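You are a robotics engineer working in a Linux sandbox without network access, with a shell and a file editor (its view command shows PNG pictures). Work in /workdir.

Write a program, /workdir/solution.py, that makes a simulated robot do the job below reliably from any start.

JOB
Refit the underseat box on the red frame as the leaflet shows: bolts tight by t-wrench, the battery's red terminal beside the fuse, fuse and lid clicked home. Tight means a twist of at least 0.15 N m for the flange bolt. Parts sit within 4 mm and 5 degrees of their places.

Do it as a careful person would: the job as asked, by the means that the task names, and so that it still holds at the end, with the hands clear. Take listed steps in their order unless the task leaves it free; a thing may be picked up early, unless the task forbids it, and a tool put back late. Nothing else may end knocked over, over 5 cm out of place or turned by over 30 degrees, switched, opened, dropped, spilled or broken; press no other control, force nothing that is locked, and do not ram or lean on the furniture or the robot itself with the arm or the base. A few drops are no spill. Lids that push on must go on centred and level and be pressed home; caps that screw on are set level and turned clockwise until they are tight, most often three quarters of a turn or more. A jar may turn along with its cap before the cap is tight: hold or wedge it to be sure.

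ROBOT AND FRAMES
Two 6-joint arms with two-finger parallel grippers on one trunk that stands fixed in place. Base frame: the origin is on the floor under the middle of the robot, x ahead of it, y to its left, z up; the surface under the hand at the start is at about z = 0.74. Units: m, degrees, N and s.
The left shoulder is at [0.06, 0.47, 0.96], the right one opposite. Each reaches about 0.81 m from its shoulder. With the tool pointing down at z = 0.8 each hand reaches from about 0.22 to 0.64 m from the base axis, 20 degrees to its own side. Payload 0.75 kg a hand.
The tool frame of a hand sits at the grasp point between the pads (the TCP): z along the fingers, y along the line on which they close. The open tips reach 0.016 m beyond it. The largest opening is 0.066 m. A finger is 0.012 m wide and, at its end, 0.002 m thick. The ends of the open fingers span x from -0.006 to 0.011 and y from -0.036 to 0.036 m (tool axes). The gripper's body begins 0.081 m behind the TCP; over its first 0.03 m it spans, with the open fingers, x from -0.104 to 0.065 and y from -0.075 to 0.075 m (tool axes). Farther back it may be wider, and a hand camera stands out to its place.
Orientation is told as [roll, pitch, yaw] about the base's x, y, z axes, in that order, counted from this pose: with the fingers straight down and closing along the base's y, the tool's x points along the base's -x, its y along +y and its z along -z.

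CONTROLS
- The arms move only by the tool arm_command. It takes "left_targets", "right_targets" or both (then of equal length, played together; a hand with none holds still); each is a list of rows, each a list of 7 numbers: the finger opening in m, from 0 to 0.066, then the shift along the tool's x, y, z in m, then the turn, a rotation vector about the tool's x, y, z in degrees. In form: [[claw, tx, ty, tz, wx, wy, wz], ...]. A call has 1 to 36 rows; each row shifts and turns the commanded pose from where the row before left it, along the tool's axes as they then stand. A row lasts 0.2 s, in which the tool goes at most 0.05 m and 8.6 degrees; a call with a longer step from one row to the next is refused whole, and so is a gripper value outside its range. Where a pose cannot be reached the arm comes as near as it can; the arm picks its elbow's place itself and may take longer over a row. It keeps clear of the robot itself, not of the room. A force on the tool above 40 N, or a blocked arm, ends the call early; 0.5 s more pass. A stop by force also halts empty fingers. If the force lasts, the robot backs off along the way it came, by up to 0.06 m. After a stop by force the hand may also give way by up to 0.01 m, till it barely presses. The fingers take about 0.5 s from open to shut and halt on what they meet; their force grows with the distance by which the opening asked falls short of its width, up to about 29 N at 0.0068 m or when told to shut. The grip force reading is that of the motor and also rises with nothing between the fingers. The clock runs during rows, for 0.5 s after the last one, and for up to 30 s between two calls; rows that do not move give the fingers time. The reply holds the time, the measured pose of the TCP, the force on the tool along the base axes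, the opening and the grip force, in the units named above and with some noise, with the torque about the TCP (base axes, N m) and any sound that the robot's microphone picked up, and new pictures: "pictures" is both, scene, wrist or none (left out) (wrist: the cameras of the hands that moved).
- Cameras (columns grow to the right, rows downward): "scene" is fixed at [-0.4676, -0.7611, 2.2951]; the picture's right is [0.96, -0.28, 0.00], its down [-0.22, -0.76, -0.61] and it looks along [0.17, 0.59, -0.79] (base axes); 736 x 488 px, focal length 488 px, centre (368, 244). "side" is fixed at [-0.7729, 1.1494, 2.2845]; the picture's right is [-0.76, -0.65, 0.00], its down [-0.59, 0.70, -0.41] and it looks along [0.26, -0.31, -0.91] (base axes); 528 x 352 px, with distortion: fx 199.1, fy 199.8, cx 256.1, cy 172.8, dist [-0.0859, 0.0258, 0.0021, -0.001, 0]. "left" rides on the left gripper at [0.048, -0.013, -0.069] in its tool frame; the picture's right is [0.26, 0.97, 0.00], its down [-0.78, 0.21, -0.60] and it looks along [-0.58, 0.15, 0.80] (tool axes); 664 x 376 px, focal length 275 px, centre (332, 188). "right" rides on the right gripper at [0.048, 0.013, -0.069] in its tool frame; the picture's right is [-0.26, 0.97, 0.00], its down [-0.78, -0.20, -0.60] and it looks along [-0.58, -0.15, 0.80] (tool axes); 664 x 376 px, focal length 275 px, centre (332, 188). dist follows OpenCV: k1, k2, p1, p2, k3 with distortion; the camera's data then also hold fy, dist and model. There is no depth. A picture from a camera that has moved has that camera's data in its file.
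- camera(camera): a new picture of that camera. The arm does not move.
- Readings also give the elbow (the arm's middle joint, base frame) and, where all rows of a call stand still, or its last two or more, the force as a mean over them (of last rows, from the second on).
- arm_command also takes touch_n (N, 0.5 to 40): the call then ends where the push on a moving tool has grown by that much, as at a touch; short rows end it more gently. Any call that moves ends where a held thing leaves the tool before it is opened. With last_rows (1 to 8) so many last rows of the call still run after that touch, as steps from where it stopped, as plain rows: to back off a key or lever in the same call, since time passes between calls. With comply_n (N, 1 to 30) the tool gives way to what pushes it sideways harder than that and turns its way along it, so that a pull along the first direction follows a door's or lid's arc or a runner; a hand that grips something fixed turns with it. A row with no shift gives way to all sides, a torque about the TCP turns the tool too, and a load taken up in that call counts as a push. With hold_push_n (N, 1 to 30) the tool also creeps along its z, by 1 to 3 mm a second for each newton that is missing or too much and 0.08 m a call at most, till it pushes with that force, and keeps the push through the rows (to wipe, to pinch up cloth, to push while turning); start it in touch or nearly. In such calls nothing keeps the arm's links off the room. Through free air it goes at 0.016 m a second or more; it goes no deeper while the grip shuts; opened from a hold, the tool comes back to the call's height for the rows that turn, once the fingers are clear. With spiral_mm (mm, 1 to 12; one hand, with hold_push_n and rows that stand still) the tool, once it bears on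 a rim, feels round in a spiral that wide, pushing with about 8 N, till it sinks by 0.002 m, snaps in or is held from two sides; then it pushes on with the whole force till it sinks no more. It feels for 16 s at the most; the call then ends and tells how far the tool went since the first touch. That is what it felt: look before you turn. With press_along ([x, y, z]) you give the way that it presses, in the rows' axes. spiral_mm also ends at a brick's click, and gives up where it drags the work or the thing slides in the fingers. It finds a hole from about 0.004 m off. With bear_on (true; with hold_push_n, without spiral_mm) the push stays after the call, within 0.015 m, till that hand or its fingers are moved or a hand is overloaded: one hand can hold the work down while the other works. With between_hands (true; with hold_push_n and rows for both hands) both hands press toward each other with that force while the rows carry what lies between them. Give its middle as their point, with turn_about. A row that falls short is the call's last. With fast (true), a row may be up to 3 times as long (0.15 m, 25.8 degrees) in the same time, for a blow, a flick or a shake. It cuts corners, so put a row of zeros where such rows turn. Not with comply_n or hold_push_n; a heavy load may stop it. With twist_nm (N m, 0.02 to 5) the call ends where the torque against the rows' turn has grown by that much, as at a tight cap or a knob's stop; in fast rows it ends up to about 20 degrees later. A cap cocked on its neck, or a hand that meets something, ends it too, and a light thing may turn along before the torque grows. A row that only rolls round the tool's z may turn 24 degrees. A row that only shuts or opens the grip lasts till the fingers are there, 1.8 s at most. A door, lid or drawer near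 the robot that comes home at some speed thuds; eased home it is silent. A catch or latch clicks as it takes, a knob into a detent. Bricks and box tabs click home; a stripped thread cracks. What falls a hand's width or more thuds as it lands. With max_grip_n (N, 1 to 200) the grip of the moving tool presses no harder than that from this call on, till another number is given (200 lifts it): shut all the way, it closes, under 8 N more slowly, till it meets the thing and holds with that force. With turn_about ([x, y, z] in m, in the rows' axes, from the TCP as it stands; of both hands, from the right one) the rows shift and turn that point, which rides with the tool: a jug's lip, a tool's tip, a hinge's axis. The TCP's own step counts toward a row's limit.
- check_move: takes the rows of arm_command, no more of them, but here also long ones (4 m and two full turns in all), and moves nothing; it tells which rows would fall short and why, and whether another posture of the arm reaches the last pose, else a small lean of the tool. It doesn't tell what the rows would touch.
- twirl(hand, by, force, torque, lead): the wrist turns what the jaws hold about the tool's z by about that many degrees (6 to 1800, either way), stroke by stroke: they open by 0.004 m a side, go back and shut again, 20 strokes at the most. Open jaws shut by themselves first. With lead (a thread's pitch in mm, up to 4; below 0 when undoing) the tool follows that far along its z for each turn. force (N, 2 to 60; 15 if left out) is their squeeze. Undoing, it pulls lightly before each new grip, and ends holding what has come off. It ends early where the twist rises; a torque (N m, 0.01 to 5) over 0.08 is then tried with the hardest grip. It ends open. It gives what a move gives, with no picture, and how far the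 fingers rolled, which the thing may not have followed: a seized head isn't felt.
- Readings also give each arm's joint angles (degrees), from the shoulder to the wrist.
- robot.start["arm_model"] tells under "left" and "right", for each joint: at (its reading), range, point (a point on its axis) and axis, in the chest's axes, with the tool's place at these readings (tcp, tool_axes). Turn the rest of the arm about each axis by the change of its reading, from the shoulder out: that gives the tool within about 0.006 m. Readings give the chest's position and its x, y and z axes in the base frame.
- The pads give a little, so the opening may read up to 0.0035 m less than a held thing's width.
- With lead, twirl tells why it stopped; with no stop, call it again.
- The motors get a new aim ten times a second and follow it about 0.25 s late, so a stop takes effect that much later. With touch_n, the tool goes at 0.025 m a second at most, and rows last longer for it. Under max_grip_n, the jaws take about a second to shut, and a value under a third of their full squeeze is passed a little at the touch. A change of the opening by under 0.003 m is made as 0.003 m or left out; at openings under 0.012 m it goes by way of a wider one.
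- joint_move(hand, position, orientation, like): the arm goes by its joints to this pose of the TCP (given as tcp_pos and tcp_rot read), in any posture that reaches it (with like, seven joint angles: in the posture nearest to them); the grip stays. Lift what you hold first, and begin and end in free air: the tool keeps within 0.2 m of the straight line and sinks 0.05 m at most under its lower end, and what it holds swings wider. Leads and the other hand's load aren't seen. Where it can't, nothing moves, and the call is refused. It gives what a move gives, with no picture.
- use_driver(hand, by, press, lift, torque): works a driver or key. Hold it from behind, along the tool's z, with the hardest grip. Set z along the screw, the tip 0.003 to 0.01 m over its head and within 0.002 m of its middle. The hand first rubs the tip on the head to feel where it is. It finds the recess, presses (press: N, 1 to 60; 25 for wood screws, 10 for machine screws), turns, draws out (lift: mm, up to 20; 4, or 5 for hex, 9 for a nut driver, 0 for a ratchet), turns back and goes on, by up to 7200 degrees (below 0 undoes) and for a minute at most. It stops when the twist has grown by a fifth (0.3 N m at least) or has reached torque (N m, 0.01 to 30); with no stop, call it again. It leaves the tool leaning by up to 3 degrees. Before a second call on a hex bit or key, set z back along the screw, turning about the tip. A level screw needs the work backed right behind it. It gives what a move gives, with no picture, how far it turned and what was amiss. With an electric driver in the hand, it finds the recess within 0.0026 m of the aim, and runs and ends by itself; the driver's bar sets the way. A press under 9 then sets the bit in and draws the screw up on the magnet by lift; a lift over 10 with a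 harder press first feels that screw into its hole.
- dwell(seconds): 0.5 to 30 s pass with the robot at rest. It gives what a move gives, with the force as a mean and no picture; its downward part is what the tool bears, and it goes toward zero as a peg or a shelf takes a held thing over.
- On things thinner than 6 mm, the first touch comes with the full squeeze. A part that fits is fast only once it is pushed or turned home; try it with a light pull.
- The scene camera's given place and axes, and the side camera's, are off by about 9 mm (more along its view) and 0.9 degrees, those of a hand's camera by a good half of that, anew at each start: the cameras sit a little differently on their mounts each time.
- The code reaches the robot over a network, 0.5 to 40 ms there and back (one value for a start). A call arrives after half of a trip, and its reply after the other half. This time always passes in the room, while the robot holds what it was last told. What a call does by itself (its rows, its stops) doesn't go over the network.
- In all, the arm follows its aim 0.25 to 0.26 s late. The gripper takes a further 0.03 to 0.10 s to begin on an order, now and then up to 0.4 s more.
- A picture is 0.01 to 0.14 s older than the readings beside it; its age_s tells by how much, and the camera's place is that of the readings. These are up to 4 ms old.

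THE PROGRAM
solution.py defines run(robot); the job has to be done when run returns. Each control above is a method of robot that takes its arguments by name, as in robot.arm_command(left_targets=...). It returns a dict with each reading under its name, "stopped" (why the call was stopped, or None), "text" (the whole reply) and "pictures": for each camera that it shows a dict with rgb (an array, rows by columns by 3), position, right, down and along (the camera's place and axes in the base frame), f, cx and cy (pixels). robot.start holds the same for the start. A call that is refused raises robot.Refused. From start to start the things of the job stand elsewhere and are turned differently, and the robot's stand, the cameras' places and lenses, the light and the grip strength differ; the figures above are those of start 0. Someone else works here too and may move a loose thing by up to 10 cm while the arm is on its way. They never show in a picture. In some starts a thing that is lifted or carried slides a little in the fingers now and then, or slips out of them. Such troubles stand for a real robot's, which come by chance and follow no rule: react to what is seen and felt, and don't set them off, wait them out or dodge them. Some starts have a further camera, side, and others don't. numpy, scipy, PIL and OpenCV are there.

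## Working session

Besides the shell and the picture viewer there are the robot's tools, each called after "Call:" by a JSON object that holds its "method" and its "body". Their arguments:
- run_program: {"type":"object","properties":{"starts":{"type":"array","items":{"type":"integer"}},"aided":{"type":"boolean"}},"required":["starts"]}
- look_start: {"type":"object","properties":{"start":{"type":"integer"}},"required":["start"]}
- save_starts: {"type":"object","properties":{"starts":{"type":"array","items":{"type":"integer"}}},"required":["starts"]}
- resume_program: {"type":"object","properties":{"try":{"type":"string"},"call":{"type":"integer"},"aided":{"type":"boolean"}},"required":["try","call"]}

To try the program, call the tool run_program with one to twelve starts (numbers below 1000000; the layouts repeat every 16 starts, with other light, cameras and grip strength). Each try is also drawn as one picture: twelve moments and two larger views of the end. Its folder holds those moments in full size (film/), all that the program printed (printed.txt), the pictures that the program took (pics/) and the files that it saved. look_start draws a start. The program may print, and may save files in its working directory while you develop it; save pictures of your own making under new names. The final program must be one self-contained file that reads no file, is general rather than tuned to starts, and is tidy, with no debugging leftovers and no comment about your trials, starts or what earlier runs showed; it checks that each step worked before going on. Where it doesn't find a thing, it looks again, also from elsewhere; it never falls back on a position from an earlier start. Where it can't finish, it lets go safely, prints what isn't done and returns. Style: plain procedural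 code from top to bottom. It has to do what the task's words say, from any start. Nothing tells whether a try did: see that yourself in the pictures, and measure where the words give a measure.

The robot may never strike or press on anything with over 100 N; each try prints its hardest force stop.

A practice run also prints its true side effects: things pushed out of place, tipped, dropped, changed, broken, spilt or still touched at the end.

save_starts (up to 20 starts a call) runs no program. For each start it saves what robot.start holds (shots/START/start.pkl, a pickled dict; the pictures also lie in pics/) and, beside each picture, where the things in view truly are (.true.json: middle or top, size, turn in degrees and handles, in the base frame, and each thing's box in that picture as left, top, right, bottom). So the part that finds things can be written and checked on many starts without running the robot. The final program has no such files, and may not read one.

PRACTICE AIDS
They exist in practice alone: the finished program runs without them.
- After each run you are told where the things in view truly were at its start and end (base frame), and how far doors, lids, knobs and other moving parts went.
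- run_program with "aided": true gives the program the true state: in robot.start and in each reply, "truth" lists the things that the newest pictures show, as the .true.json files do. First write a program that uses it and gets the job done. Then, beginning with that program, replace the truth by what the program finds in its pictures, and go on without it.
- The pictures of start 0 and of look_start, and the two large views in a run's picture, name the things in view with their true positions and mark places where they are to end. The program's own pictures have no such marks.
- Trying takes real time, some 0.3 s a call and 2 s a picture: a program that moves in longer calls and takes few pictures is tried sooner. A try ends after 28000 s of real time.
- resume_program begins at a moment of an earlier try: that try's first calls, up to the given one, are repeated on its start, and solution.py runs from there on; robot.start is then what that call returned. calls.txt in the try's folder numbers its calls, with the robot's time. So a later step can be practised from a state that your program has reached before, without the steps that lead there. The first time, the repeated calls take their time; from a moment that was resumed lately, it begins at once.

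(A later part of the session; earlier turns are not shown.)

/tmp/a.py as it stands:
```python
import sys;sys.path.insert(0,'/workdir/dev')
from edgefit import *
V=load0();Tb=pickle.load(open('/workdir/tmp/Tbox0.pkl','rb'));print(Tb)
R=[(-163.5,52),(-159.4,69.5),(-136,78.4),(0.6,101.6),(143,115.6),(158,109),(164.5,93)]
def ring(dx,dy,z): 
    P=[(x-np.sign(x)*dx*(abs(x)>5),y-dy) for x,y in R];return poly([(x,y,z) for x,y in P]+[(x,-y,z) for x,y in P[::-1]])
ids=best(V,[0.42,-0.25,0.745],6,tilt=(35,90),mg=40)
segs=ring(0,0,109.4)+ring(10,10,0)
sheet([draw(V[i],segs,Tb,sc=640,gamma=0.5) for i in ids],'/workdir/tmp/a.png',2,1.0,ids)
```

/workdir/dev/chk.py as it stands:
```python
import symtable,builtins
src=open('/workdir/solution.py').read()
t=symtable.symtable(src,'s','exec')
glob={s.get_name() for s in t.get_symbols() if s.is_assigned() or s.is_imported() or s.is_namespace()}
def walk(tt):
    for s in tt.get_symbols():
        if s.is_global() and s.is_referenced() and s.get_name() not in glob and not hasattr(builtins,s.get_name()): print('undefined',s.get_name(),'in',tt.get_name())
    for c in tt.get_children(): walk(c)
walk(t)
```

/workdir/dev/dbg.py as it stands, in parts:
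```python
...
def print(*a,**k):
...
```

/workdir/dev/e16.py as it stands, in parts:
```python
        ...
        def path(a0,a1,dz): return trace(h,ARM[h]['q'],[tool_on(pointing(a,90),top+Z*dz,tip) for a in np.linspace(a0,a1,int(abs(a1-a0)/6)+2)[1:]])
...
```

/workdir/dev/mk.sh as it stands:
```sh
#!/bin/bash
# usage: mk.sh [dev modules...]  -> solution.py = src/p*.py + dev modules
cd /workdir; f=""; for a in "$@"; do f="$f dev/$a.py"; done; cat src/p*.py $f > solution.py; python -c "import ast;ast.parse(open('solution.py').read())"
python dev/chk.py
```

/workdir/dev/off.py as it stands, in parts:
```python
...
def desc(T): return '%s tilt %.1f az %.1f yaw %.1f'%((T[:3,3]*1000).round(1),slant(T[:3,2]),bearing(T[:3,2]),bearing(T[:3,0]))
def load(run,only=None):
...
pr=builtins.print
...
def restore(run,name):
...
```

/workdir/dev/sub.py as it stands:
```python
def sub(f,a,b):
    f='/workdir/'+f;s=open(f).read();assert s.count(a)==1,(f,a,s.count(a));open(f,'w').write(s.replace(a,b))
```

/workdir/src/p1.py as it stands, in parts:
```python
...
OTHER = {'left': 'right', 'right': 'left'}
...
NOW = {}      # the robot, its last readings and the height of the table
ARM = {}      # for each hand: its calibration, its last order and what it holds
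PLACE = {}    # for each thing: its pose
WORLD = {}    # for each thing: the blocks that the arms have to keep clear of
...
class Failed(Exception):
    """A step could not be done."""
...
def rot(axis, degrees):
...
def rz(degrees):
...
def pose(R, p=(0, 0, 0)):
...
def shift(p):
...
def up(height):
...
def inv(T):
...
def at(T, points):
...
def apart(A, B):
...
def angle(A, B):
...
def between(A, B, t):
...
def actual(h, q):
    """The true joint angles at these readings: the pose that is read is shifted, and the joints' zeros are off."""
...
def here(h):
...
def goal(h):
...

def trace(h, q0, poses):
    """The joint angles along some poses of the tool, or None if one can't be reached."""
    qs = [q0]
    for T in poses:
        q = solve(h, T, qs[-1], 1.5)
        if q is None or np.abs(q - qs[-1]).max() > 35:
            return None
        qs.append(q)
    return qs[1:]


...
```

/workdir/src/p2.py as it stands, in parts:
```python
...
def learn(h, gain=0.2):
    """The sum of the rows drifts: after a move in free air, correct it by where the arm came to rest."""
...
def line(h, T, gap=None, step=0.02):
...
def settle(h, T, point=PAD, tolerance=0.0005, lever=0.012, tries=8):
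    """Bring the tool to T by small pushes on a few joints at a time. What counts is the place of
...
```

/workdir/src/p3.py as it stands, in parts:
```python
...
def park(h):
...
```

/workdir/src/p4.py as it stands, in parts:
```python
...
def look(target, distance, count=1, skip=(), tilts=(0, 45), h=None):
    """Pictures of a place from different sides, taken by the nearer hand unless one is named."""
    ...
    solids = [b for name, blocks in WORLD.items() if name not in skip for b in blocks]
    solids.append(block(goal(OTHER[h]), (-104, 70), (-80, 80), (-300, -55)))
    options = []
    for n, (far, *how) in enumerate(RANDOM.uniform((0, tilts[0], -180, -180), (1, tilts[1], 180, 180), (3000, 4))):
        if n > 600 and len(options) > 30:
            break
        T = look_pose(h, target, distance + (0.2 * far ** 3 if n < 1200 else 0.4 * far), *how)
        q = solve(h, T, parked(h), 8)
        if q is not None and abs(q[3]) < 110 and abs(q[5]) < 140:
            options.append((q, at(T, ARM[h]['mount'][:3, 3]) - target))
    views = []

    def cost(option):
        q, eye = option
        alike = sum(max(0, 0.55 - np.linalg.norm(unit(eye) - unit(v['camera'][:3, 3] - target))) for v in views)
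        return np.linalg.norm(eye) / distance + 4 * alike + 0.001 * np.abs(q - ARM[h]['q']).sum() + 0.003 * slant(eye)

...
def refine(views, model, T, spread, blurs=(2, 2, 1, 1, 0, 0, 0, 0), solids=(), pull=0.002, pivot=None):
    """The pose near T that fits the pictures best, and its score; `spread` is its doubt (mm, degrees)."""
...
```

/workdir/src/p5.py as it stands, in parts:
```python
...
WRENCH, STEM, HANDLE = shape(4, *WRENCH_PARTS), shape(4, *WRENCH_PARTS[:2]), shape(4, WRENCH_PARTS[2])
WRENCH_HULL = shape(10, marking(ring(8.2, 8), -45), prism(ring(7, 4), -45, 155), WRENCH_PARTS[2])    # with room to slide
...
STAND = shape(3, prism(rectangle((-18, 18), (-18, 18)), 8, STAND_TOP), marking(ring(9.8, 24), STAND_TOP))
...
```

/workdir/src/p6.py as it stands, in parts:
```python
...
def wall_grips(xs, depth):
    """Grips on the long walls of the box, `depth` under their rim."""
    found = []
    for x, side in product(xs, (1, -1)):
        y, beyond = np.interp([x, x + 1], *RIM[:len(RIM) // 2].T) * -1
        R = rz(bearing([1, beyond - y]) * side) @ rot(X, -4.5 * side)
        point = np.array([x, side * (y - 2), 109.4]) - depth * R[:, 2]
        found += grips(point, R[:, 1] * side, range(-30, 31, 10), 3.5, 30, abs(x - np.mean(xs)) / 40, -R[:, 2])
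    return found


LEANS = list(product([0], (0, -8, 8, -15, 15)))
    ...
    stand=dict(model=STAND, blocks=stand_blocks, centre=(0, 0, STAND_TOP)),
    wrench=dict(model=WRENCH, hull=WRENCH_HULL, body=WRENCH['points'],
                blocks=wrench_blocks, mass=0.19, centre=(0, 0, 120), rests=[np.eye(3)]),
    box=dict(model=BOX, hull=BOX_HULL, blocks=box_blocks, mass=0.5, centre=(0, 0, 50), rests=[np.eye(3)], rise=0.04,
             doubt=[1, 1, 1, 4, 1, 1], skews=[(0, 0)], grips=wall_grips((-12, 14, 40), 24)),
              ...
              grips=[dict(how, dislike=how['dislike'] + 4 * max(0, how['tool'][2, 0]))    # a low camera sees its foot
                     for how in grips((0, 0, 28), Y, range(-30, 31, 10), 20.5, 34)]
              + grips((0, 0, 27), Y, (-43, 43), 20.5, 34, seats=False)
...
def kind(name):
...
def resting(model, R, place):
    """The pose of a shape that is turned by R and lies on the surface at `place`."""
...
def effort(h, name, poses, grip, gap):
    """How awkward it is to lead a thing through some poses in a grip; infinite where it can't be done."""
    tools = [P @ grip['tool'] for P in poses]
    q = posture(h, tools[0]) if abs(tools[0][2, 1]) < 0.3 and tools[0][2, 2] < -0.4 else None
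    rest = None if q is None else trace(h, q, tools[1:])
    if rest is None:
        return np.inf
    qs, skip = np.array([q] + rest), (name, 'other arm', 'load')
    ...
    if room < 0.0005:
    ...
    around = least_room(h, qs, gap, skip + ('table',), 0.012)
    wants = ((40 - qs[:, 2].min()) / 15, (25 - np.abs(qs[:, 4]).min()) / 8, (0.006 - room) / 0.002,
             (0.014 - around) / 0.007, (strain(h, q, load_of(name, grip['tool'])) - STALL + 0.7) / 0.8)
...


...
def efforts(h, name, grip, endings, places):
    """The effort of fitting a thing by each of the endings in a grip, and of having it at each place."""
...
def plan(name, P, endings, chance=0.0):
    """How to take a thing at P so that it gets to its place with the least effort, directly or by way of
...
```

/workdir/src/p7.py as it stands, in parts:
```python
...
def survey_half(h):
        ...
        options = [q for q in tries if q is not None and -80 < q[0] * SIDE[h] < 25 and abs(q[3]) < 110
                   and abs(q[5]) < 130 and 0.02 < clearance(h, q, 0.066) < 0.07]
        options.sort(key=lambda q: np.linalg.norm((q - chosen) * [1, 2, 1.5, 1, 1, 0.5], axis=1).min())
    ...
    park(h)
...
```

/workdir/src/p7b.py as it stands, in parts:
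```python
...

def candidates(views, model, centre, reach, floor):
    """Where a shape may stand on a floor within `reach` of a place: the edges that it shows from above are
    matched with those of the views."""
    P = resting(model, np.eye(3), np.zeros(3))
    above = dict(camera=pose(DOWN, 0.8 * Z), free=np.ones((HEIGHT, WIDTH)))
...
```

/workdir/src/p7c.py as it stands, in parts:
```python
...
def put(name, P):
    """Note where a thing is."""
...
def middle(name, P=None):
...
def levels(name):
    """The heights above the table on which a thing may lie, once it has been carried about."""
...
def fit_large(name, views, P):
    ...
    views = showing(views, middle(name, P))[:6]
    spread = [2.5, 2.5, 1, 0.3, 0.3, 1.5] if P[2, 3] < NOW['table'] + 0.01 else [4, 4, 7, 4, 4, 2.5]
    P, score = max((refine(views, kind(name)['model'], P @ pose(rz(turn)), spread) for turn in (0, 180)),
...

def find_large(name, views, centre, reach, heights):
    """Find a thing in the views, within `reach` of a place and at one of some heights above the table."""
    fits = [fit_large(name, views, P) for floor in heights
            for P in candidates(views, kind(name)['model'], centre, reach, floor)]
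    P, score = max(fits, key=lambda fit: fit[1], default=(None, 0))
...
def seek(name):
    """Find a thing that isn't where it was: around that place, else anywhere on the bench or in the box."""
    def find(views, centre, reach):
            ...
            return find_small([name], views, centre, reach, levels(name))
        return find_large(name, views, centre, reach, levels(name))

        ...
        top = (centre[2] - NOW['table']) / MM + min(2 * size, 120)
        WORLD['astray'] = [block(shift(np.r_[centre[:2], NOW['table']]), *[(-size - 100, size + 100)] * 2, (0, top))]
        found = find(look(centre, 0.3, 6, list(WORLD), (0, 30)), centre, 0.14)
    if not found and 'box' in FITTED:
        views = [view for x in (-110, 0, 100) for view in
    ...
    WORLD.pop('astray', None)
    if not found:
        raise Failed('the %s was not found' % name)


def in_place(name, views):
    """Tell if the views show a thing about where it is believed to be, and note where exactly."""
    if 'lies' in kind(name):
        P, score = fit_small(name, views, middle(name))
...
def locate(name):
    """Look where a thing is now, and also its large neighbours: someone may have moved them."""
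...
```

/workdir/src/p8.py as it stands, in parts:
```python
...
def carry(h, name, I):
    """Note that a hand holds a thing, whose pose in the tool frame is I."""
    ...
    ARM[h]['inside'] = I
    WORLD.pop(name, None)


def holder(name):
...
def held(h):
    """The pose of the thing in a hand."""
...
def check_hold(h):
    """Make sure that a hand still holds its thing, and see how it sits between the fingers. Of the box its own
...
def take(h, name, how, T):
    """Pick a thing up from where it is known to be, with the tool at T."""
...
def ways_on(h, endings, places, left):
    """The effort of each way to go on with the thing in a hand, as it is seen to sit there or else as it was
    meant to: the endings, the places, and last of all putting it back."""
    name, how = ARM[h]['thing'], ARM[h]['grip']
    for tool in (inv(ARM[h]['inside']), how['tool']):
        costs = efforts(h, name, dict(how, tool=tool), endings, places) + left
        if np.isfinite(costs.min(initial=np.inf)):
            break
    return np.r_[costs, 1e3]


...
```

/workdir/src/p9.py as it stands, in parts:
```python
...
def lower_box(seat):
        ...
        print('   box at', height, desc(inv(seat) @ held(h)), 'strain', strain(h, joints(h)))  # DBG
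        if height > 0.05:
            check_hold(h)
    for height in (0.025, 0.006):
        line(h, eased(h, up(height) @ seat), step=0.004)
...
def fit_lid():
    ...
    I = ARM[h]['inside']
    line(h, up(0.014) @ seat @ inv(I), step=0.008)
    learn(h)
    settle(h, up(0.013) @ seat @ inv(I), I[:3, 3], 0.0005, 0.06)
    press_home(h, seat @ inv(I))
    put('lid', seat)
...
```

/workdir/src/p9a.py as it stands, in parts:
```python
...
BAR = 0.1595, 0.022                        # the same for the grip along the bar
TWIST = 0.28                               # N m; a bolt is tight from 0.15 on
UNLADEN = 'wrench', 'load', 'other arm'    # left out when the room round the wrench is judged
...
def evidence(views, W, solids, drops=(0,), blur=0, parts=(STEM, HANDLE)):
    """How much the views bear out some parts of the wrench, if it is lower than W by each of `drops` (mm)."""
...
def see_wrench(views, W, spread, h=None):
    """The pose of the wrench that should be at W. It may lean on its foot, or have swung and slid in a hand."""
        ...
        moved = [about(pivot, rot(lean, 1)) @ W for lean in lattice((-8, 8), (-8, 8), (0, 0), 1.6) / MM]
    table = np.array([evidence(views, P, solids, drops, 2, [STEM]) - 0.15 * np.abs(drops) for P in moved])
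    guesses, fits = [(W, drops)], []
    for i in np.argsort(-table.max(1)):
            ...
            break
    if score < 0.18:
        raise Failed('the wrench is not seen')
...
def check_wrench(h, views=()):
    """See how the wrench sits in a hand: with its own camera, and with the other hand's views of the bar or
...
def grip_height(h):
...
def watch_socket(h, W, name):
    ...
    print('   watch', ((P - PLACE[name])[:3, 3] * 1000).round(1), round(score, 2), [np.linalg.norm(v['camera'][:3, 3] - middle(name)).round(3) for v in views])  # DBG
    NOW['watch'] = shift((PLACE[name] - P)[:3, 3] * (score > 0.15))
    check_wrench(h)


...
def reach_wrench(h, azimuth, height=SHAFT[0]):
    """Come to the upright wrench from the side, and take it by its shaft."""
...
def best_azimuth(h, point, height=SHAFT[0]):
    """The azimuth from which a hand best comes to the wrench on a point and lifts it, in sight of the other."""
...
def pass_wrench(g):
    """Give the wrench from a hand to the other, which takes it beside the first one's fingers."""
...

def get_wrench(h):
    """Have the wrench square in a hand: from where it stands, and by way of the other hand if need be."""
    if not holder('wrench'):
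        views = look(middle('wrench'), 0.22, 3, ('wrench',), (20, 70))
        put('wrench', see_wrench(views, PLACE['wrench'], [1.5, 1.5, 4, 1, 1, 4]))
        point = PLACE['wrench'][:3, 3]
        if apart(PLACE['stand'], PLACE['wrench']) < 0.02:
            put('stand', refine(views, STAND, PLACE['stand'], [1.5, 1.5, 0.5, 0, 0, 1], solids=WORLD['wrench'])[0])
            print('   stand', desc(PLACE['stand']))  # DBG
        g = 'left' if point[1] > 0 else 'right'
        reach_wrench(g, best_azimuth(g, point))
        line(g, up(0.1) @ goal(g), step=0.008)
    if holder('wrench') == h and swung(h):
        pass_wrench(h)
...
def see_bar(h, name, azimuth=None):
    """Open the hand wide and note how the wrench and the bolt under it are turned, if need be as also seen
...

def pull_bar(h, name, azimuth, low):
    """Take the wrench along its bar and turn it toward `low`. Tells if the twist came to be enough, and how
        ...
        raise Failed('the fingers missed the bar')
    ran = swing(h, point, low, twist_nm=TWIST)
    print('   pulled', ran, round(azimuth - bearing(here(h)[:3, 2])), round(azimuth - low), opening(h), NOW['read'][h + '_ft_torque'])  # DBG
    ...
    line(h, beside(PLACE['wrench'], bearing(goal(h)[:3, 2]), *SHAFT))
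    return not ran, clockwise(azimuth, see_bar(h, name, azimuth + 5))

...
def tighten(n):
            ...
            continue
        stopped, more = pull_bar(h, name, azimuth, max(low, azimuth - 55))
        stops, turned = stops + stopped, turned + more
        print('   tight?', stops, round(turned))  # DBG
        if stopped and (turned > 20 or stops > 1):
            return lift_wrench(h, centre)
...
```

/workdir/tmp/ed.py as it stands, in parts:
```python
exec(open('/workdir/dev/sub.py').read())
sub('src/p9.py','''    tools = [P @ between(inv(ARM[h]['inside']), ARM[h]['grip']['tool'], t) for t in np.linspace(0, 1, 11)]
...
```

```bash
cd /workdir; export OMP_NUM_THREADS=1; cat > tmp/m2.py <<'E'
import sys;sys.path.insert(0,'/workdir/dev')
from off import *
V,L=load('063_start24',lambda v:830<v['call']<872)
restore('063_start24','ck_09')
NOW['is']=lambda n,P:'centre %s'%(at(P,[0,0,0.082])*1000).round(1)
byc={v['call']:v for v in V}
def readat(c): return next(L[i][2] for i in range(c-1,0,-1) if 'left_joint angles' in L[i][2])
for calls in ((840,837,839),(852,849,851)):
    NOW['read']=readat(calls[0])
    views=[byc[c] for c in calls]
    pr([ (t['centre'],t['yaw'],t['tilt']) for t in views[1]['truth'] if 'short' in t['name']])
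    t=time.time();W=see_wrench(views,held('left'),[1.5,1.5,2,1.5,1.5,4],'left');pr(desc(held('left')),time.time()-t)
E
python tmp/m2.py
python - <<'E'
exec(open('/workdir/dev/sub.py').read())
sub('src/p9a.py',"""    table = np.array([evidence(views, P, solids, drops, 2, [STEM]) - 0.15 * np.abs(drops) for P in moved])
""","""    parts = (STEM, HANDLE) if h else (STEM,)
    table = np.array([evidence(views, P, solids, drops, 2, parts) - 0.15 * np.abs(drops) for P in moved])
""")
E
python tmp/m2.py
```

```text
[([0.343, 0.023, 0.991], 71.0, 22)]
   wrench [355.2  -2.2 894.8] tilt 1.5 az 21.0 yaw 70.9 0.21 centre [357.1  -1.4 976.8]
   wrench [369.9  -8.2 892.8] tilt 4.0 az 152.6 yaw 68.9 0.22 centre [364.8  -5.5 974.6]
[357.9  -0.5 938.1] tilt 0.2 az 178.1 yaw 78.3 2.8513145446777344
[([0.34, 0.026, 1.032], 71.0, 23)]
   wrench [351.7  10.4 940.4] tilt 4.4 az -52.6 yaw 78.3 0.28 centre [ 355.5    5.5 1022.2]
   wrench [323.7  54.4 953.6] tilt 22.4 az -56.5 yaw 70.9 0.43 centre [ 341.    28.3 1029.4]
[350.    4.1 977.4] tilt 3.8 az -11.4 yaw 78.3 2.797430992126465
[([0.343, 0.023, 0.991], 71.0, 22)]
   wrench [331.6  49.4 916. ] tilt 21.3 az -62.0 yaw 71.3 0.39 centre [345.6  23.1 992.4]
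   wrench [332.   49.7 916.8] tilt 21.6 az -62.6 yaw 71.3 0.39 centre [345.9  22.9 993.1]
[357.9  -0.5 938.1] tilt 0.2 az 178.1 yaw 78.3 3.010545492172241
[([0.34, 0.026, 1.032], 71.0, 23)]
   wrench [323.6  52.2 957.6] tilt 23.1 az -54.8 yaw 71.4 0.44 centre [ 342.2   25.9 1033. ]
   wrench [323.6  52.2 957.6] tilt 23.1 az -54.8 yaw 71.4 0.44 centre [ 342.2   25.9 1033. ]
[350.    4.1 977.4] tilt 3.8 az -11.4 yaw 78.3 2.890023708343506
```

```bash
cd /workdir; cat > tmp/m3.py <<'E'
import glob,re,numpy as np
rows=[]
for f in sorted(glob.glob('/workdir/runs/06[0-9]*/debug.txt')):
    L=[l for l in open(f) if 'settle' not in l]
    for i,l in enumerate(L):
        if l.startswith('   wrench'):
            m=re.search(r' (\S+) \| (TRUE off \[(.*?)\]|none)',l)
            off=np.linalg.norm(list(map(float,m[3].split()))[:2]) if m[3] else 99
            last=not L[i+1].startswith('   wrench')
            rows.append((float(m[1]),off,last,f.split('/')[3],i,L[i+1].strip()[:50]))
for r in sorted(rows):
    if r[2] and (r[0]<0.29 or r[1]>6): print(r)
print(len(rows))
E
python tmp/m3.py
```

```text
(0.07, np.float64(16.380781422142228), True, '063_start9', 384, "['traced', 'tighten', 'get_wrench', 'see_wrench']")
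(0.07, 99, True, '062_start0', 104, "['traced', 'tighten', 'get_wrench', 'see_wrench']")
(0.08, np.float64(18.700267377767624), True, '063_start9', 380, "['traced', 'tighten', 'get_wrench', 'see_wrench']")
(0.1, 99, True, '062_start0', 100, "['traced', 'tighten', 'get_wrench', 'see_wrench']")
(0.1, 99, True, '062_start0', 108, "['traced', 'tighten', 'get_wrench', 'see_wrench']")
(0.1, 99, True, '063_start9', 388, "['traced', 'tighten', 'get_wrench', 'see_wrench']")
(0.11, 99, True, '062_start0', 112, "['traced', 'tighten', 'get_wrench', 'see_wrench']")
(0.12, np.float64(10.551303237041385), True, '063_start9', 376, "['traced', 'tighten', 'get_wrench', 'see_wrench']")
(0.12, np.float64(16.02404443328837), True, '062_start14', 153, "['traced', 'tighten', 'get_wrench', 'see_wrench']")
(0.12, 99, True, '062_start0', 116, "['traced', 'tighten', 'get_wrench', 'see_wrench']")
(0.14, np.float64(4.215447781671599), True, '063_start9', 372, "['traced', 'tighten', 'engage', 'see_bar', 'see_wr")
(0.14, 99, True, '062_start14', 165, "['traced', 'tighten', 'get_wrench', 'see_wrench']")
(0.14, 99, True, '063_start24', 207, "['traced', 'tighten', 'get_wrench', 'pass_wrench',")
(0.15, np.float64(15.559562975867927), True, '062_start14', 161, "['traced', 'tighten', 'get_wrench', 'see_wrench']")
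(0.16, np.float64(27.124896313165884), True, '060_start6', 249, "['traced', 'tighten', 'engage', 'watch_socket', 'c")
(0.17, np.float64(4.648655719667784), True, '062_start14', 157, "['traced', 'tighten', 'get_wrench', 'see_wrench']")
(0.17, np.float64(6.896375859826668), True, '060_start10', 194, "['traced', 'tighten', 'run_down', 'see_bar', 'see_")
(0.17, 99, True, '060_start6', 253, "['traced', 'tighten', 'engage', 'watch_bar', 'chec")
(0.18, np.float64(22.120578654275754), True, '060_start6', 257, "['traced', 'tighten', 'engage', 'watch_bar', 'chec")
(0.19, np.float64(0.6403124237432849), True, '061_start3', 147, 'enter -0.3 0 -23 [ 4.8 -2.1 10.9] tilt 2.1 az 168.')
(0.21, np.float64(3.3541019662496843), True, '060_start10', 304, 'enter 0 0 0 [ 0.2 -1.   1.3] tilt 0.1 az 176.8 yaw')
(0.21, np.float64(8.910667763978186), True, '060_start10', 192, 'stroke 15 -4 114 0.0043')
(0.22, np.float64(11.189280584559492), True, '063_start24', 213, 'sweep -25.35016601363693 115.64983398636306')
(0.22, np.float64(25.181342299408904), True, '060_start6', 247, 'watch [ 0.4  1.1 -0.5] 0.27 [np.float64(0.196)]')
(0.23, np.float64(4.440720662234904), True, '062_start14', 149, "['traced', 'tighten', 'lift_wrench', 'grasp_shaft'")
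(0.33, np.float64(6.319810123729984), True, '060_start1', 217, 'stroke 13 119 114 0.0066')
(0.34, np.float64(6.826419266350404), True, '060_start1', 201, 'stroke 5 118 114 0.0066')
(0.38, np.float64(6.514598989960933), True, '060_start10', 121, 'stroke 7 99 114 0.0065')
(0.41, np.float64(6.441273166075167), True, '060_start10', 113, 'stroke 3 103 114 0.0065')
(0.41, np.float64(7.420242583635659), True, '060_start10', 107, 'stroke 0 116 114 0.0086')
(0.43, np.float64(8.681589716175258), True, '061_start3', 294, 'stroke 14 112 114 0.0051')
(0.44, np.float64(6.382005954243541), True, '060_start10', 356, '== step 12 the battery call 1335 t 2687.7 cpu 214 ')
(0.45, np.float64(6.545991139621258), True, '060_start10', 133, 'stroke 13 111 114 0.0065')
(0.47, np.float64(6.220128616033595), True, '063_start22', 130, 'stroke 13 113 114 0.0068')
(0.48, np.float64(6.802940540677979), True, '060_start1', 225, 'stroke 17 36 114 0.0056')
(0.48, np.float64(6.9339743293438865), True, '060_start10', 129, 'stroke 11 102 114 0.0065')
(0.49, np.float64(6.103277807866851), True, '060_start1', 199, 'stroke 4 112 114 0.0066')
(0.49, np.float64(6.334824385884742), True, '060_start1', 211, 'stroke 10 116 114 0.0066')
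(0.49, np.float64(6.378871373526825), True, '060_start10', 109, 'stroke 1 109 114 0.0065')
(0.5, np.float64(6.332456079595025), True, '060_start10', 125, 'stroke 9 112 114 0.0065')
(0.52, np.float64(17.541949720598335), True, '063_start9', 293, 'pulled True 55 55 0.0089 [0.03, 0.07, 0.23]')
(0.54, np.float64(6.395310782127793), True, '060_start1', 221, 'stroke 15 115 114 0.0066')
2999
```

```bash
cd /workdir; grep -H -E "^\s+\[[0-9]+ " runs/05[2-9]*/debug.txt runs/06*/debug.txt | grep -v -E "torque grew|heard: snap" | sed 's/runs.//; s/.debug.txt//' | cut -c1-200
```

```text
052_start1:   [1394 arm_command] stopped in row 2 (left hand): the force on the tool passed its limit at 40 N (the readings are from after the stop); the commanded pose is now the measured one
052_start1:   [1396 arm_command] stopped in row 4 (left hand): the force on the tool passed its limit at 40 N (the readings are from after the stop); the commanded pose is now the measured one
052_start1:   [1398 arm_command] stopped in row 5 (left hand): the force on the tool passed its limit at 40 N (the readings are from after the stop); the commanded pose is now the measured one
052_start1:   [1400 arm_command] stopped in row 5 (left hand): the force on the tool passed its limit at 40 N (the readings are from after the stop); the commanded pose is now the measured one
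052_start1:   [1402 arm_command] stopped in row 7 (left hand): the force on the tool passed its limit at 40 N (the readings are from after the stop); the commanded pose is now the measured one
052_start1:   [1404 arm_command] stopped in row 5 (left hand): the force on the tool passed its limit at 40 N (the readings are from after the stop); the commanded pose is now the measured one
052_start1:   [1406 arm_command] stopped in row 3 (left hand): the force on the tool passed its limit at 40 N (the readings are from after the stop); the commanded pose is now the measured one
052_start1:   [1408 arm_command] stopped in row 3 (left hand): the force on the tool passed its limit at 40 N (the readings are from after the stop); the commanded pose is now the measured one
052_start1:   [1410 arm_command] stopped in row 3 (left hand): the force on the tool passed its limit at 40 N (the readings are from after the stop); the commanded pose is now the measured one
052_start1:   [1412 arm_command] stopped in row 7 (left hand): the force on the tool passed its limit at 40 N (the readings are from after the stop); the commanded pose is now the measured one
052_start2:   [1328 arm_command] stopped in row 3 (left hand): the force on the tool passed its limit at 40 N (the readings are from after the stop); the commanded pose is now the measured one
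052_start2:   [1330 arm_command] stopped in row 3 (left hand): the force on the tool passed its limit at 40 N (the readings are from after the stop); the commanded pose is now the measured one
052_start2:   [1332 arm_command] stopped in row 4 (left hand): the force on the tool passed its limit at 40 N (the readings are from after the stop); the commanded pose is now the measured one
052_start2:   [1334 arm_command] stopped in row 4 (left hand): the force on the tool passed its limit at 40 N (the readings are from after the stop); the commanded pose is now the measured one
052_start2:   [1336 arm_command] stopped in row 7 (left hand): the force on the tool passed its limit at 40 N (the readings are from after the stop); the commanded pose is now the measured one
052_start2:   [1338 arm_command] stopped in row 3 (left hand): the force on the tool passed its limit at 40 N (the readings are from after the stop); the commanded pose is now the measured one
052_start2:   [1340 arm_command] stopped in row 5 (left hand): the force on the tool passed its limit at 40 N (the readings are from after the stop); the commanded pose is now the measured one
052_start2:   [1342 arm_command] stopped in row 7 (left hand): the force on the tool passed its limit at 40 N (the readings are from after the stop); the commanded pose is now the measured one
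052_start2:   [1344 arm_command] stopped in row 4 (left hand): the force on the tool passed its limit at 40 N (the readings are from after the stop); the commanded pose is now the measured one
052_start2:   [1346 arm_command] stopped in row 3 (left hand): the force on the tool passed its limit at 40 N (the readings are from after the stop); the commanded pose is now the measured one
052_start3:   [1373 arm_command] stopped in row 5 (left hand): the force on the tool passed its limit at 40 N (the readings are from after the stop); the commanded pose is now the measured one
052_start3:   [1375 arm_command] stopped in row 3 (left hand): the force on the tool passed its limit at 40 N (the readings are from after the stop); the commanded pose is now the measured one
052_start4:   [141 arm_command] stopped in row 3 (right hand): the force on the tool passed its limit at 40 N (the readings are from after the stop); the commanded pose is now the measured one
052_start5:   [135 arm_command] stopped in row 16 (right hand): the arm was blocked; the commanded pose is now the measured one
052_start7:   [169 arm_command] stopped in row 4 (right hand): the force on the tool passed its limit at 40 N (the readings are from after the stop); the commanded pose is now the measured one
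052_start7:   [192 arm_command] stopped in row 4 (right hand): the force on the tool passed its limit at 40 N (the readings are from after the stop); the commanded pose is now the measured one
052_start7:   [212 arm_command] stopped in row 5 (right hand): the force on the tool passed its limit at 40 N (the readings are from after the stop); the commanded pose is now the measured one
052_start8:   [141 arm_command] stopped in row 5 (right hand): the force on the tool passed its limit at 40 N (the readings are from after the stop); the commanded pose is now the measured one
053_start7:   [231 arm_command] stopped in row 5 (right hand): the force on the tool passed its limit at 40 N (the readings are from after the stop); the commanded pose is now the measured one
054_start4:   [126 arm_command] stopped in row 8 (right hand): the force on the tool passed its limit at 40 N (the readings are from after the stop); the commanded pose is now the measured one
054_start4:   [129 arm_command] stopped in row 7 (right hand): the force on the tool passed its limit at 40 N (the readings are from after the stop); the commanded pose is now the measured one
054_start4:   [152 arm_command] stopped in row 1 (right hand): the force on the tool passed its limit at 40 N (the readings are from after the stop); the commanded pose is now the measured one
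054_start4:   [164 arm_command] stopped in row 1 (right hand): the force on the tool passed its limit at 40 N (the readings are from after the stop); the commanded pose is now the measured one
056_start1:   [122 arm_command] stopped in row 1 (left hand): the force on the tool passed its limit at 40 N (the readings are from after the stop); the commanded pose is now the measured one
056_start1:   [127 arm_command] stopped in row 9 (left hand): the force on the tool passed its limit at 40 N (the readings are from after the stop); the commanded pose is now the measured one
056_start1:   [130 arm_command] stopped in row 7 (left hand): the force on the tool passed its limit at 40 N (the readings are from after the stop); the commanded pose is now the measured one
056_start1:   [133 arm_command] stopped in row 4 (left hand): the force on the tool passed its limit at 40 N (the readings are from after the stop); the commanded pose is now the measured one
056_start1:   [136 arm_command] stopped in row 4 (left hand): the force on the tool passed its limit at 40 N (the readings are from after the stop); the commanded pose is now the measured one
056_start1:   [138 arm_command] stopped in row 3 (left hand): the force on the tool passed its limit at 40 N (the readings are from after the stop); the commanded pose is now the measured one
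056_start1:   [140 arm_command] stopped in row 4 (left hand): the force on the tool passed its limit at 40 N (the readings are from after the stop); the commanded pose is now the measured one
056_start1:   [142 arm_command] stopped in row 4 (left hand): the force on the tool passed its limit at 40 N (the readings are from after the stop); the commanded pose is now the measured one
056_start1:   [144 arm_command] stopped in row 5 (left hand): the force on the tool passed its limit at 40 N (the readings are from after the stop); the commanded pose is now the measured one
056_start1:   [146 arm_command] stopped in row 5 (left hand): the force on the tool passed its limit at 40 N (the readings are from after the stop); the commanded pose is now the measured one
057_start7:   [165 arm_command] stopped in row 6 (right hand): the force on the tool passed its limit at 40 N (the readings are from after the stop); the commanded pose is now the measured one
057_start7:   [168 arm_command] stopped in row 6 (right hand): the force on the tool passed its limit at 40 N (the readings are from after the stop); the commanded pose is now the measured one
057_start7:   [184 arm_command] stopped in row 4 (right hand): the force on the tool passed its limit at 40 N (the readings are from after the stop); the commanded pose is now the measured one
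059_start1:   [223 arm_command] stopped in row 5 (left hand): the force on the tool passed its limit at 40 N (the readings are from after the stop); the commanded pose is now the measured one
059_start2:   [260 arm_command] stopped in row 3 (left hand): the force on the tool passed its limit at 40 N (the readings are from after the stop); the commanded pose is now the measured one
059_start4:   [144 arm_command] stopped in row 6 (right hand): the force on the tool passed its limit at 40 N (the readings are from after the stop); the commanded pose is now the measured one
059_start4:   [147 arm_command] stopped in row 7 (right hand): the force on the tool passed its limit at 40 N (the readings are from after the stop); the commanded pose is now the measured one
059_start4:   [150 arm_command] stopped in row 6 (right hand): the force on the tool passed its limit at 40 N (the readings are from after the stop); the commanded pose is now the measured one
059_start4:   [180 arm_command] stopped in row 6 (right hand): the force on the tool passed its limit at 40 N (the readings are from after the stop); the commanded pose is now the measured one
059_start4:   [183 arm_command] stopped in row 6 (right hand): the force on the tool passed its limit at 40 N (the readings are from after the stop); the commanded pose is now the measured one
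059_start4:   [186 arm_command] stopped in row 8 (right hand): the force on the tool passed its limit at 40 N (the readings are from after the stop); the commanded pose is now the measured one
059_start4:   [189 arm_command] stopped in row 8 (right hand): the force on the tool passed its limit at 40 N (the readings are from after the stop); the commanded pose is now the measured one
059_start5:   [134 arm_command] stopped in row 7 (right hand): the force on the tool passed its limit at 40 N (the readings are from after the stop); the commanded pose is now the measured one
059_start5:   [137 arm_command] stopped in row 14 (right hand): the force on the tool passed its limit at 40 N (the readings are from after the stop); the commanded pose is now the measured one
059_start5:   [140 arm_command] stopped in row 12 (right hand): the force on the tool passed its limit at 40 N (the readings are from after the stop); the commanded pose is now the measured one
059_start5:   [143 arm_command] stopped in row 9 (right hand): the force on the tool passed its limit at 40 N (the readings are from after the stop); the commanded pose is now the measured one
059_start5:   [146 arm_command] stopped in row 5 (right hand): the force on the tool passed its limit at 40 N (the readings are from after the stop); the commanded pose is now the measured one
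059_start5:   [149 arm_command] stopped in row 7 (right hand): the force on the tool passed its limit at 40 N (the readings are from after the stop); the commanded pose is now the measured one
059_start5:   [152 arm_command] stopped in row 5 (right hand): the force on the tool passed its limit at 40 N (the readings are from after the stop); the commanded pose is now the measured one
059_start5:   [155 arm_command] stopped in row 7 (right hand): the force on the tool passed its limit at 40 N (the readings are from after the stop); the commanded pose is now the measured one
059_start5:   [158 arm_command] stopped in row 3 (right hand): the force on the tool passed its limit at 40 N (the readings are from after the stop); the commanded pose is now the measured one
059_start5:   [161 arm_command] stopped in row 8 (right hand): the force on the tool passed its limit at 40 N (the readings are from after the stop); the commanded pose is now the measured one
059_start7:   [290 arm_command] stopped in row 3 (left hand): the force on the tool passed its limit at 40 N (the readings are from after the stop); the commanded pose is now the measured one
060_start1:   [947 arm_command] left hand out of reach, approached as far as the arm can: row 6 (row 6: the arm can't take that pose from this posture; short by 0.01 m and 2.0 degrees)
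060_start11:   [154 arm_command] stopped in row 3 (right hand): the force on the tool passed its limit at 45 N (the readings are from after the stop); the commanded pose is now the measured one
060_start11:   [283 arm_command] stopped in row 5 (left hand): the held thing left the tool; the commanded pose is now the measured one
060_start2:   [1350 arm_command] stopped in row 3 (right hand): the force on the tool passed its limit at 40 N (the readings are from after the stop); the commanded pose is now the measured one
060_start5:   [151 arm_command] stopped in row 9 (right hand): the force on the tool passed its limit at 40 N (the readings are from after the stop); the commanded pose is now the measured one
061_start14:   [327 arm_command] right hand out of reach, approached as far as the arm can: row 19 (row 19: the arm can't take that pose from this posture; short by 0.012 m and 5.0 degrees)
061_start3:   [938 arm_command] right hand out of reach, approached as far as the arm can: row 23 (row 23: the arm can't take that pose from this posture; short by 0.004 m and 1.0 degrees)
061_start7:   [1189 arm_command] right hand out of reach, approached as far as the arm can: row 3 (row 3: the arm would meet the other arm; short by 0.003 m and 0.0 degrees)
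061_start8:   [427 arm_command] stopped in row 5 (left hand): the force on the tool passed its limit at 44 N (the readings are from after the stop); the commanded pose is now the measured one
061_start8:   [454 arm_command] stopped in row 5 (left hand): the force on the tool passed its limit at 47 N (the readings are from after the stop); the commanded pose is now the measured one
061_start8:   [482 arm_command] stopped in row 5 (left hand): the force on the tool passed its limit at 40 N (the readings are from after the stop); the commanded pose is now the measured one
061_start9:   [333 arm_command] heard: thud
061_start9:   [333 arm_command] stopped in row 21 (left hand): the held thing left the tool; the commanded pose is now the measured one
061_start9:   [399 arm_command] stopped in row 6 (left hand): the held thing left the tool; the commanded pose is now the measured one
062_start5:   [174 arm_command] stopped in row 5 (right hand): the force on the tool passed its limit at 48 N (the readings are from after the stop); the commanded pose is now the measured one
062_start6:   [532 arm_command] stopped in row 5 (right hand): the force on the tool passed its limit at 40 N (the readings are from after the stop); the commanded pose is now the measured one
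063_start24:   [1465 arm_command] stopped in row 2 (left hand): the force on the tool passed its limit at 40 N (the readings are from after the stop); the commanded pose is now the measured one
063_start5:   [1327 arm_command] right hand out of reach, approached as far as the arm can: row 4 (row 4: the arm can't take that pose from this posture; short by 0.029 m and 4.0 degrees)
063_start9:   [167 arm_command] stopped in row 6 (right hand): the force on the tool passed its limit at 40 N (the readings are from after the stop); the commanded pose is now the measured one
063_start9:   [1424 arm_command] heard: thud
```

```bash
cd /workdir; cp -r src tmp/bak/src_1300; cat > tmp/ed.py <<'E'
exec(open('/workdir/dev/sub.py').read())
# singular views
sub('src/p4.py',"if q is not None and abs(q[3]) < 110 and abs(q[5]) < 140:","if q is not None and abs(q[3]) < 110 and abs(q[4]) > 12 and abs(q[5]) < 140:")
sub('src/p7.py',"""                   and abs(q[5]) < 130 and 0.02""","""                   and abs(q[4]) > 12 and abs(q[5]) < 130 and 0.02""")
# trace jump, effort
sub('src/p1.py',"def trace(h, q0, poses):","def trace(h, q0, poses, jump=35):")
sub('src/p1.py',"np.abs(q - qs[-1]).max() > 35:","np.abs(q - qs[-1]).max() > jump:")
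sub('src/p6.py',"trace(h, q, tools[1:])","trace(h, q, tools[1:], 50)")
sub('src/p6.py',"""    wants = ((40 - qs[:, 2].min()) / 15, ""","""    elbow = min(min(q[2], actual(h, q)[2]) for q in qs)
    wants = ((40 - elbow) / 15, """)
sub('src/p6.py',"for how in grips((0, 0, 28), Y, range(-30, 31, 10), 20.5, 34)]","for how in grips((0, 0, 28), Y, (-30, -25, -20, -10, 0, 10, 20, 25, 30), 20.5, 34)]")
sub('src/p6.py',"range(-30, 31, 10), 3.5, 30,","range(-30, 31, 10), 4.5, 30,")
sub('src/p6.py',"""    wrench=dict(model=WRENCH, hull=WRENCH_HULL, body=WRENCH['points'],
                blocks=wrench_blocks, mass=0.19, centre=(0, 0, 120), rests=[np.eye(3)]),
""","""    wrench=dict(model=WRENCH, hull=WRENCH_HULL, body=WRENCH['points'], blocks=wrench_blocks, mass=0.19,
                centre=(0, 0, 120), rests=[rot(X, 91.4)], rise=0.05, doubt=[1, 1, 1, 1, 1, 1], skews=LEANS,
                grips=grips((0, 0, 118), X, (-30, -15, 0, 15, 30), 7.5, 26, 0, -Y, False)[::2]),
""")
sub('src/p8.py',"""    \"\"\"The effort of each way to go on with the thing in a hand, as it is seen to sit there or else as it was
    meant to: the endings, the places, and last of all putting it back.\"\"\"
    name, how = ARM[h]['thing'], ARM[h]['grip']
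    for tool in (inv(ARM[h]['inside']), how['tool']):
        costs = efforts(h, name, dict(how, tool=tool), endings, places) + left
        if np.isfinite(costs.min(initial=np.inf)):
            break
    return np.r_[costs, 1e3]
""","""    \"\"\"The effort of each way to go on with the thing in a hand: the endings, the places, and last of all putting
    it back. A slight swing in the fingers is overlooked where that helps, any swing where nothing else does.\"\"\"
    name, how, seen = ARM[h]['thing'], ARM[h]['grip'], ARM[h]['inside']
    meant, slight = inv(how['tool']), 4 if 'lies' in kind(name) else 1.5
    nearer = pose(between(seen, meant, slight / max(angle(seen, meant), slight))[:3, :3], seen[:3, 3])
    tables = [np.r_[efforts(h, name, dict(how, tool=inv(I)), endings, places) + left + extra, 1e3]
              for I, extra in ((seen, 0), (nearer, 1.5), (meant, 100))]
    best = np.argmin(np.min(tables, 1))
    if best == 1:
        carry(h, name, nearer)
    return tables[best]
""")
# box caught
sub('src/p9.py',"""        if height > 0.05:
            check_hold(h)
""","""        if here(h)[2, 3] > T[2, 3] + 0.012:
            raise Failed('the box has caught on the frame')
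        if height > 0.05:
            check_hold(h)
""")
sub('src/p9.py',"""    line(h, up(0.014) @ seat @ inv(I), step=0.008)
    learn(h)
    settle(h, up(0.013) @ seat @ inv(I), I[:3, 3], 0.0005, 0.06)
""","""    for height in (0.013, 0.005):
        line(h, up(height + 0.001) @ seat @ inv(I), step=0.008)
        learn(h)
        settle(h, up(height) @ seat @ inv(I), I[:3, 3], 0.0006, 0.06, 5)
""")
# wrench
sub('src/p9a.py',"if score < 0.18:","if score < 0.25:")
sub('src/p9a.py',"see_bar(h, name, azimuth + 5))","see_bar(h, name, azimuth))")
sub('src/p9a.py',"def pull_bar(h, name, azimuth, low):","def pull_bar(h, name, azimuth, low, twist):")
sub('src/p9a.py',"twist_nm=TWIST)","twist_nm=twist)")
sub('src/p9a.py',"max(low, azimuth - 55))","max(low, azimuth - 55), TWISTS[stops])")
sub('src/p9a.py',"(turned > 20 or stops > 1)","(turned > 20 or stops == len(TWISTS))")
sub('src/p9a.py',"TWIST = 0.28                               # N m; a bolt is tight from 0.15 on","TWISTS = 0.28, 0.4, 0.52                   # N m; a bolt is tight from 0.15 on, but rubbing also adds to the twist")
sub('src/p9a.py',"""    NOW['watch'] = shift((PLACE[name] - P)[:3, 3] * (score > 0.15))
    check_wrench(h)
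""","""    NOW['watch'], before = shift((PLACE[name] - P)[:3, 3] * (score > 0.15)), grip_height(h)
    check_wrench(h)
    if abs(grip_height(h) - before) > 0.005:
        raise Failed('the cameras do not agree on the height of the wrench')
""")
sub('src/p9a.py',"""def get_wrench(h):
    \"\"\"Have the wrench square in a hand: from where it stands, and by way of the other hand if need be.\"\"\"
    if not holder('wrench'):
        views = look(middle('wrench'), 0.22, 3, ('wrench',), (20, 70))
        put('wrench', see_wrench(views, PLACE['wrench'], [1.5, 1.5, 4, 1, 1, 4]))
        point = PLACE['wrench'][:3, 3]
        if apart(PLACE['stand'], PLACE['wrench']) < 0.02:
            put('stand', refine(views, STAND, PLACE['stand'], [1.5, 1.5, 0.5, 0, 0, 1], solids=WORLD['wrench'])[0])
            print('   stand', desc(PLACE['stand']))  # DBG
        g = 'left' if point[1] > 0 else 'right'
        reach_wrench(g, best_azimuth(g, point))
        line(g, up(0.1) @ goal(g), step=0.008)
    if holder""","""def wrench_stands():
    \"\"\"Tell if the wrench is seen to stand where it was left.\"\"\"
    for attempt in range(2 if PLACE['wrench'][2, 2] > 0.8 else 0):
        views = look(middle('wrench'), 0.22, 3, ('wrench',), (20, 70))
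        try:
            put('wrench', see_wrench(views, PLACE['wrench'], [1.5, 1.5, 4, 1, 1, 4]))
        except Failed:
            continue
        if apart(PLACE['stand'], PLACE['wrench']) < 0.02:
            put('stand', refine(views, STAND, PLACE['stand'], [1.5, 1.5, 0.5, 0, 0, 1], solids=WORLD['wrench'])[0])
            print('   stand', desc(PLACE['stand']))  # DBG
        return True
    return False


def pick_up_wrench():
    \"\"\"Take the wrench from where it has fallen, and have the other hand take it square.\"\"\"
    if PLACE['wrench'][2, 2] > 0.8:
        seek('wrench')
    locate('wrench')
    put('wrench', PLACE['wrench'] @ pose(rz(180 * (PLACE['wrench'][2, 1] < 0))))
    h, how, T, _, _ = plan('wrench', PLACE['wrench'], [], NOW['chance'])
    park(OTHER[h])
    take(h, 'wrench', how, T)
    pass_wrench(h)


def get_wrench(h):
    \"\"\"Have the wrench square in a hand: from where it is, and by way of the other hand if need be.\"\"\"
    if not holder('wrench') and wrench_stands():
        point = PLACE['wrench'][:3, 3]
        g = 'left' if point[1] > 0 else 'right'
        reach_wrench(g, best_azimuth(g, point))
        line(g, up(0.1) @ goal(g), step=0.008)
    if not holder('wrench'):
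        pick_up_wrench()
    if holder""")
sub('src/p7b.py',"""def candidates(views, model, centre, reach, floor):
    \"\"\"Where a shape may stand on a floor within `reach` of a place: the edges that it shows from above are
    matched with those of the views.\"\"\"
    P = resting(model, np.eye(3), np.zeros(3))""","""def candidates(views, model, R, centre, reach, floor):
    \"\"\"Where a shape that is tipped by R may rest on a floor within `reach` of a place: the edges that it shows
    from above are matched with those of the views.\"\"\"
    P = resting(model, R, np.zeros(3))""")
sub('src/p7c.py',"def find_large(name, views, centre, reach, heights):","def find_large(name, views, centre, reach, heights, R=np.eye(3)):")
sub('src/p7c.py',"candidates(views, kind(name)['model'], centre, reach, floor)]","candidates(views, kind(name)['model'], R, centre, reach, floor)]")
sub('src/p7c.py',"return find_large(name, views, centre, reach, levels(name))","return find_large(name, views, centre, reach, levels(name), kind(name)['rests'][0])")
sub('src/p7c.py',"if P[2, 3] < NOW['table'] + 0.01 else","if P[2, 3] < NOW['table'] + 0.01 * P[2, 2] else")
sub('src/p7c.py',"""    WORLD.pop(name, None)
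    found = False
""","""    found, before = False, WORLD.pop(name, [])
""")
sub('src/p7c.py',"""*[(-size - 100, size + 100)] * 2, (0, top))]
""","""*[(-size - 100, size + 100)] * 2, (0, top))]
        WORLD['astray'] += before
""")
sub('src/p7c.py',"""    if not found:
        raise Failed('the %s was not found' % name)


def in_place""","""    if not found:
        if before:
            WORLD[name] = before
        raise Failed('the %s was not found' % name)


def in_place""")
E
python tmp/ed.py; dev/mk.sh dbg stop; sed -n 368,392p runs/063_start9/debug.txt | cut -c1-150; grep -n "step\|traced" runs/063_start9/debug.txt | tail -12; ls runs/063_start9/*.pkl runs/062_start0/*.pkl; grep "== step" runs/062_start0/debug.txt | tail -3
```

```text
   enter -0.6 -1.0 0 [-2.1  1.3  7.9] tilt 1.4 az 21.2 yaw -0.2 | TRUE off [-2.1 -0.3  1.5] yaw -112 tilt 2
   wrench [ 306.6 -283.9  880.5] tilt 0.9 az 1.7 yaw -111.7 0.38 | TRUE off [-2.2 -0.8  1.5] yaw -112 tilt 1
   settle False 6 [ 1.4 -0.2  0.7] [-0.2 -0.3 -0.2]
   enter -0.6 1.0 0 [0.2 0.3 0.9] tilt 0.4 az -29.3 yaw -0.3 | TRUE off [-1.3 -0.4  1.6] yaw -113 tilt 1
   wrench [ 310.  -282.6  869.6] tilt 0.7 az 123.1 yaw -112.9 0.53 | TRUE off [-0.6  0.3  3.6] yaw -113 tilt 0
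   settle True 1 [ 0.5 -0.2 -0.9] [-0.   0.2 -0.2]
   pulled True 55 55 0.0089 [-0.03, 0.15, 0.24]
   wrench [ 308.9 -283.   865.6] tilt 0.3 az 97.1 yaw -167.3 0.53 | TRUE off [-1.1 -0.6 -0.4] yaw -167 tilt 0
   tight? 0 109
   wrench [ 307.9 -282.9  865.8] tilt 0.3 az 9.9 yaw -98.2 0.59 | TRUE off [-1.7 -0.8 -0.2] yaw 81 tilt 0
   stroke 0 111 114 0.0067
   wrench [ 306.9 -282.3  869.9] tilt 2.4 az -24.1 yaw -112.1 0.58 | TRUE off [ 0.  -1.7  3.9] yaw 69 tilt 0
   stroke 1 14 114 0.0056
   wrench [ 307.7 -282.8  864.8] tilt 0.3 az 20.7 yaw -111.0 0.56 | TRUE off [-2.8 -0.7 -1.2] yaw 69 tilt 0
   settle True 0 [ 0.4 -0.1 -1.6] [-0.1  0.2 -0.1]
   [1250 arm_command] stopped in row 5 (right hand): the torque grew by the amount asked; the commanded pose is now the measured one
   pulled False 21 55 0.0089 [0.12, -0.21, 0.25]
   wrench [ 308.9 -282.9  866.3] tilt 0.2 az 117.2 yaw -129.9 0.47 | TRUE off [-1.2 -0.7  0.3] yaw 50 tilt 0
   tight? 1 19
   settle True 0 [-0.  -0.3 -0.7] [-0.3  0.1 -0.1]
   [1263 arm_command] stopped in row 5 (right hand): the torque grew by the amount asked; the commanded pose is now the measured one
   pulled False 17 55 0.0089 [-0.18, 0.09, 0.25]
   wrench [ 308.5 -282.5  867.2] tilt 0.4 az 20.0 yaw -143.1 0.5 | TRUE off [-0.9 -0.3  1.2] yaw 37 tilt 0
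   tight? 2 32
   settle True 3 [-0.2  0.4  0.5] [-0.4 -0.1  0.3]
112:== step 5 starting bolt 3 call 427 t 940.7 cpu 178 pics 144 12:09:10
145:== step 6 starting bolt 4 call 533 t 1187.2 cpu 228 pics 175 12:12:05
171:== step 7 tightening bolt 1 call 617 t 1366.8 cpu 264 pics 197 12:14:07
243:== step 8 tightening bolt 2 call 833 t 1795.6 cpu 281 pics 245 12:18:38
298:== step 9 tightening bolt 3 call 984 t 2108.6 cpu 293 pics 278 12:21:39
393:== step 10 tightening bolt 4 call 1278 t 2661.3 cpu 317 pics 348 12:26:46
446: ['traced', 'tighten', 'engage', 'see_bar', 'see_wrench']
450: ['traced', 'tighten', 'get_wrench', 'see_wrench']
454: ['traced', 'tighten', 'get_wrench', 'see_wrench']
458: ['traced', 'tighten', 'get_wrench', 'see_wrench']
462: ['traced', 'tighten', 'get_wrench', 'see_wrench']
464:== step -1 end call 1467 t 3079.9 cpu 346 pics 397 12:30:41
runs/062_start0/ck_00.pkl
runs/062_start0/ck_01.pkl
runs/062_start0/ck_02.pkl
runs/062_start0/ck_03.pkl
runs/062_start0/ck_04.pkl
runs/062_start0/ck_05.pkl
runs/062_start0/ck_06.pkl
runs/062_start0/ck_07.pkl
runs/062_start0/fail_513.pkl
runs/062_start0/fail_522.pkl
runs/062_start0/fail_531.pkl
runs/062_start0/fail_540.pkl
runs/062_start0/fail_549.pkl
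runs/062_start0/log.pkl
runs/063_start9/ck_00.pkl
runs/063_start9/ck_01.pkl
runs/063_start9/ck_02.pkl
runs/063_start9/ck_03.pkl
runs/063_start9/ck_04.pkl
runs/063_start9/ck_05.pkl
runs/063_start9/ck_06.pkl
runs/063_start9/ck_07.pkl
runs/063_start9/ck_08.pkl
runs/063_start9/ck_09.pkl
runs/063_start9/ck_10.pkl
runs/063_start9/fail_1428.pkl
runs/063_start9/fail_1437.pkl
runs/063_start9/fail_1446.pkl
runs/063_start9/fail_1455.pkl
runs/063_start9/fail_1464.pkl
runs/063_start9/fail_168.pkl
runs/063_start9/log.pkl
== step 6 starting bolt 4 call 408 t 863.2 cpu 164 pics 140 11:10:59
== step 7 tightening bolt 1 call 506 t 1045.6 cpu 190 pics 171 11:12:53
== step -1 end call 552 t 1141.1 cpu 207 pics 186 11:13:47
```

```bash
cd /workdir; sed -n '503,508p' runs/062_start0/calls.txt | cut -c1-150; sed -n '1440,1449p' runs/063_start9/calls.txt | cut -c1-150; echo "STOP[0]=8" > dev/s8.py; dev/mk.sh dbg stop s8
```

```text
503 1041.4 s camera
504 1044.4 s arm_command
505 1044.4 s camera
506 1045.6 s dwell
507 1050.1 s arm_command
508 1052.4 s arm_command
1440 3019.9 s arm_command
1441 3022.6 s arm_command
1442 3022.6 s camera
1443 3025.6 s arm_command
1444 3025.6 s camera
1445 3029.8 s arm_command
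1446 3029.8 s camera
1447 3034.1 s arm_command
1448 3035.0 s arm_command
1449 3040.4 s arm_command
```

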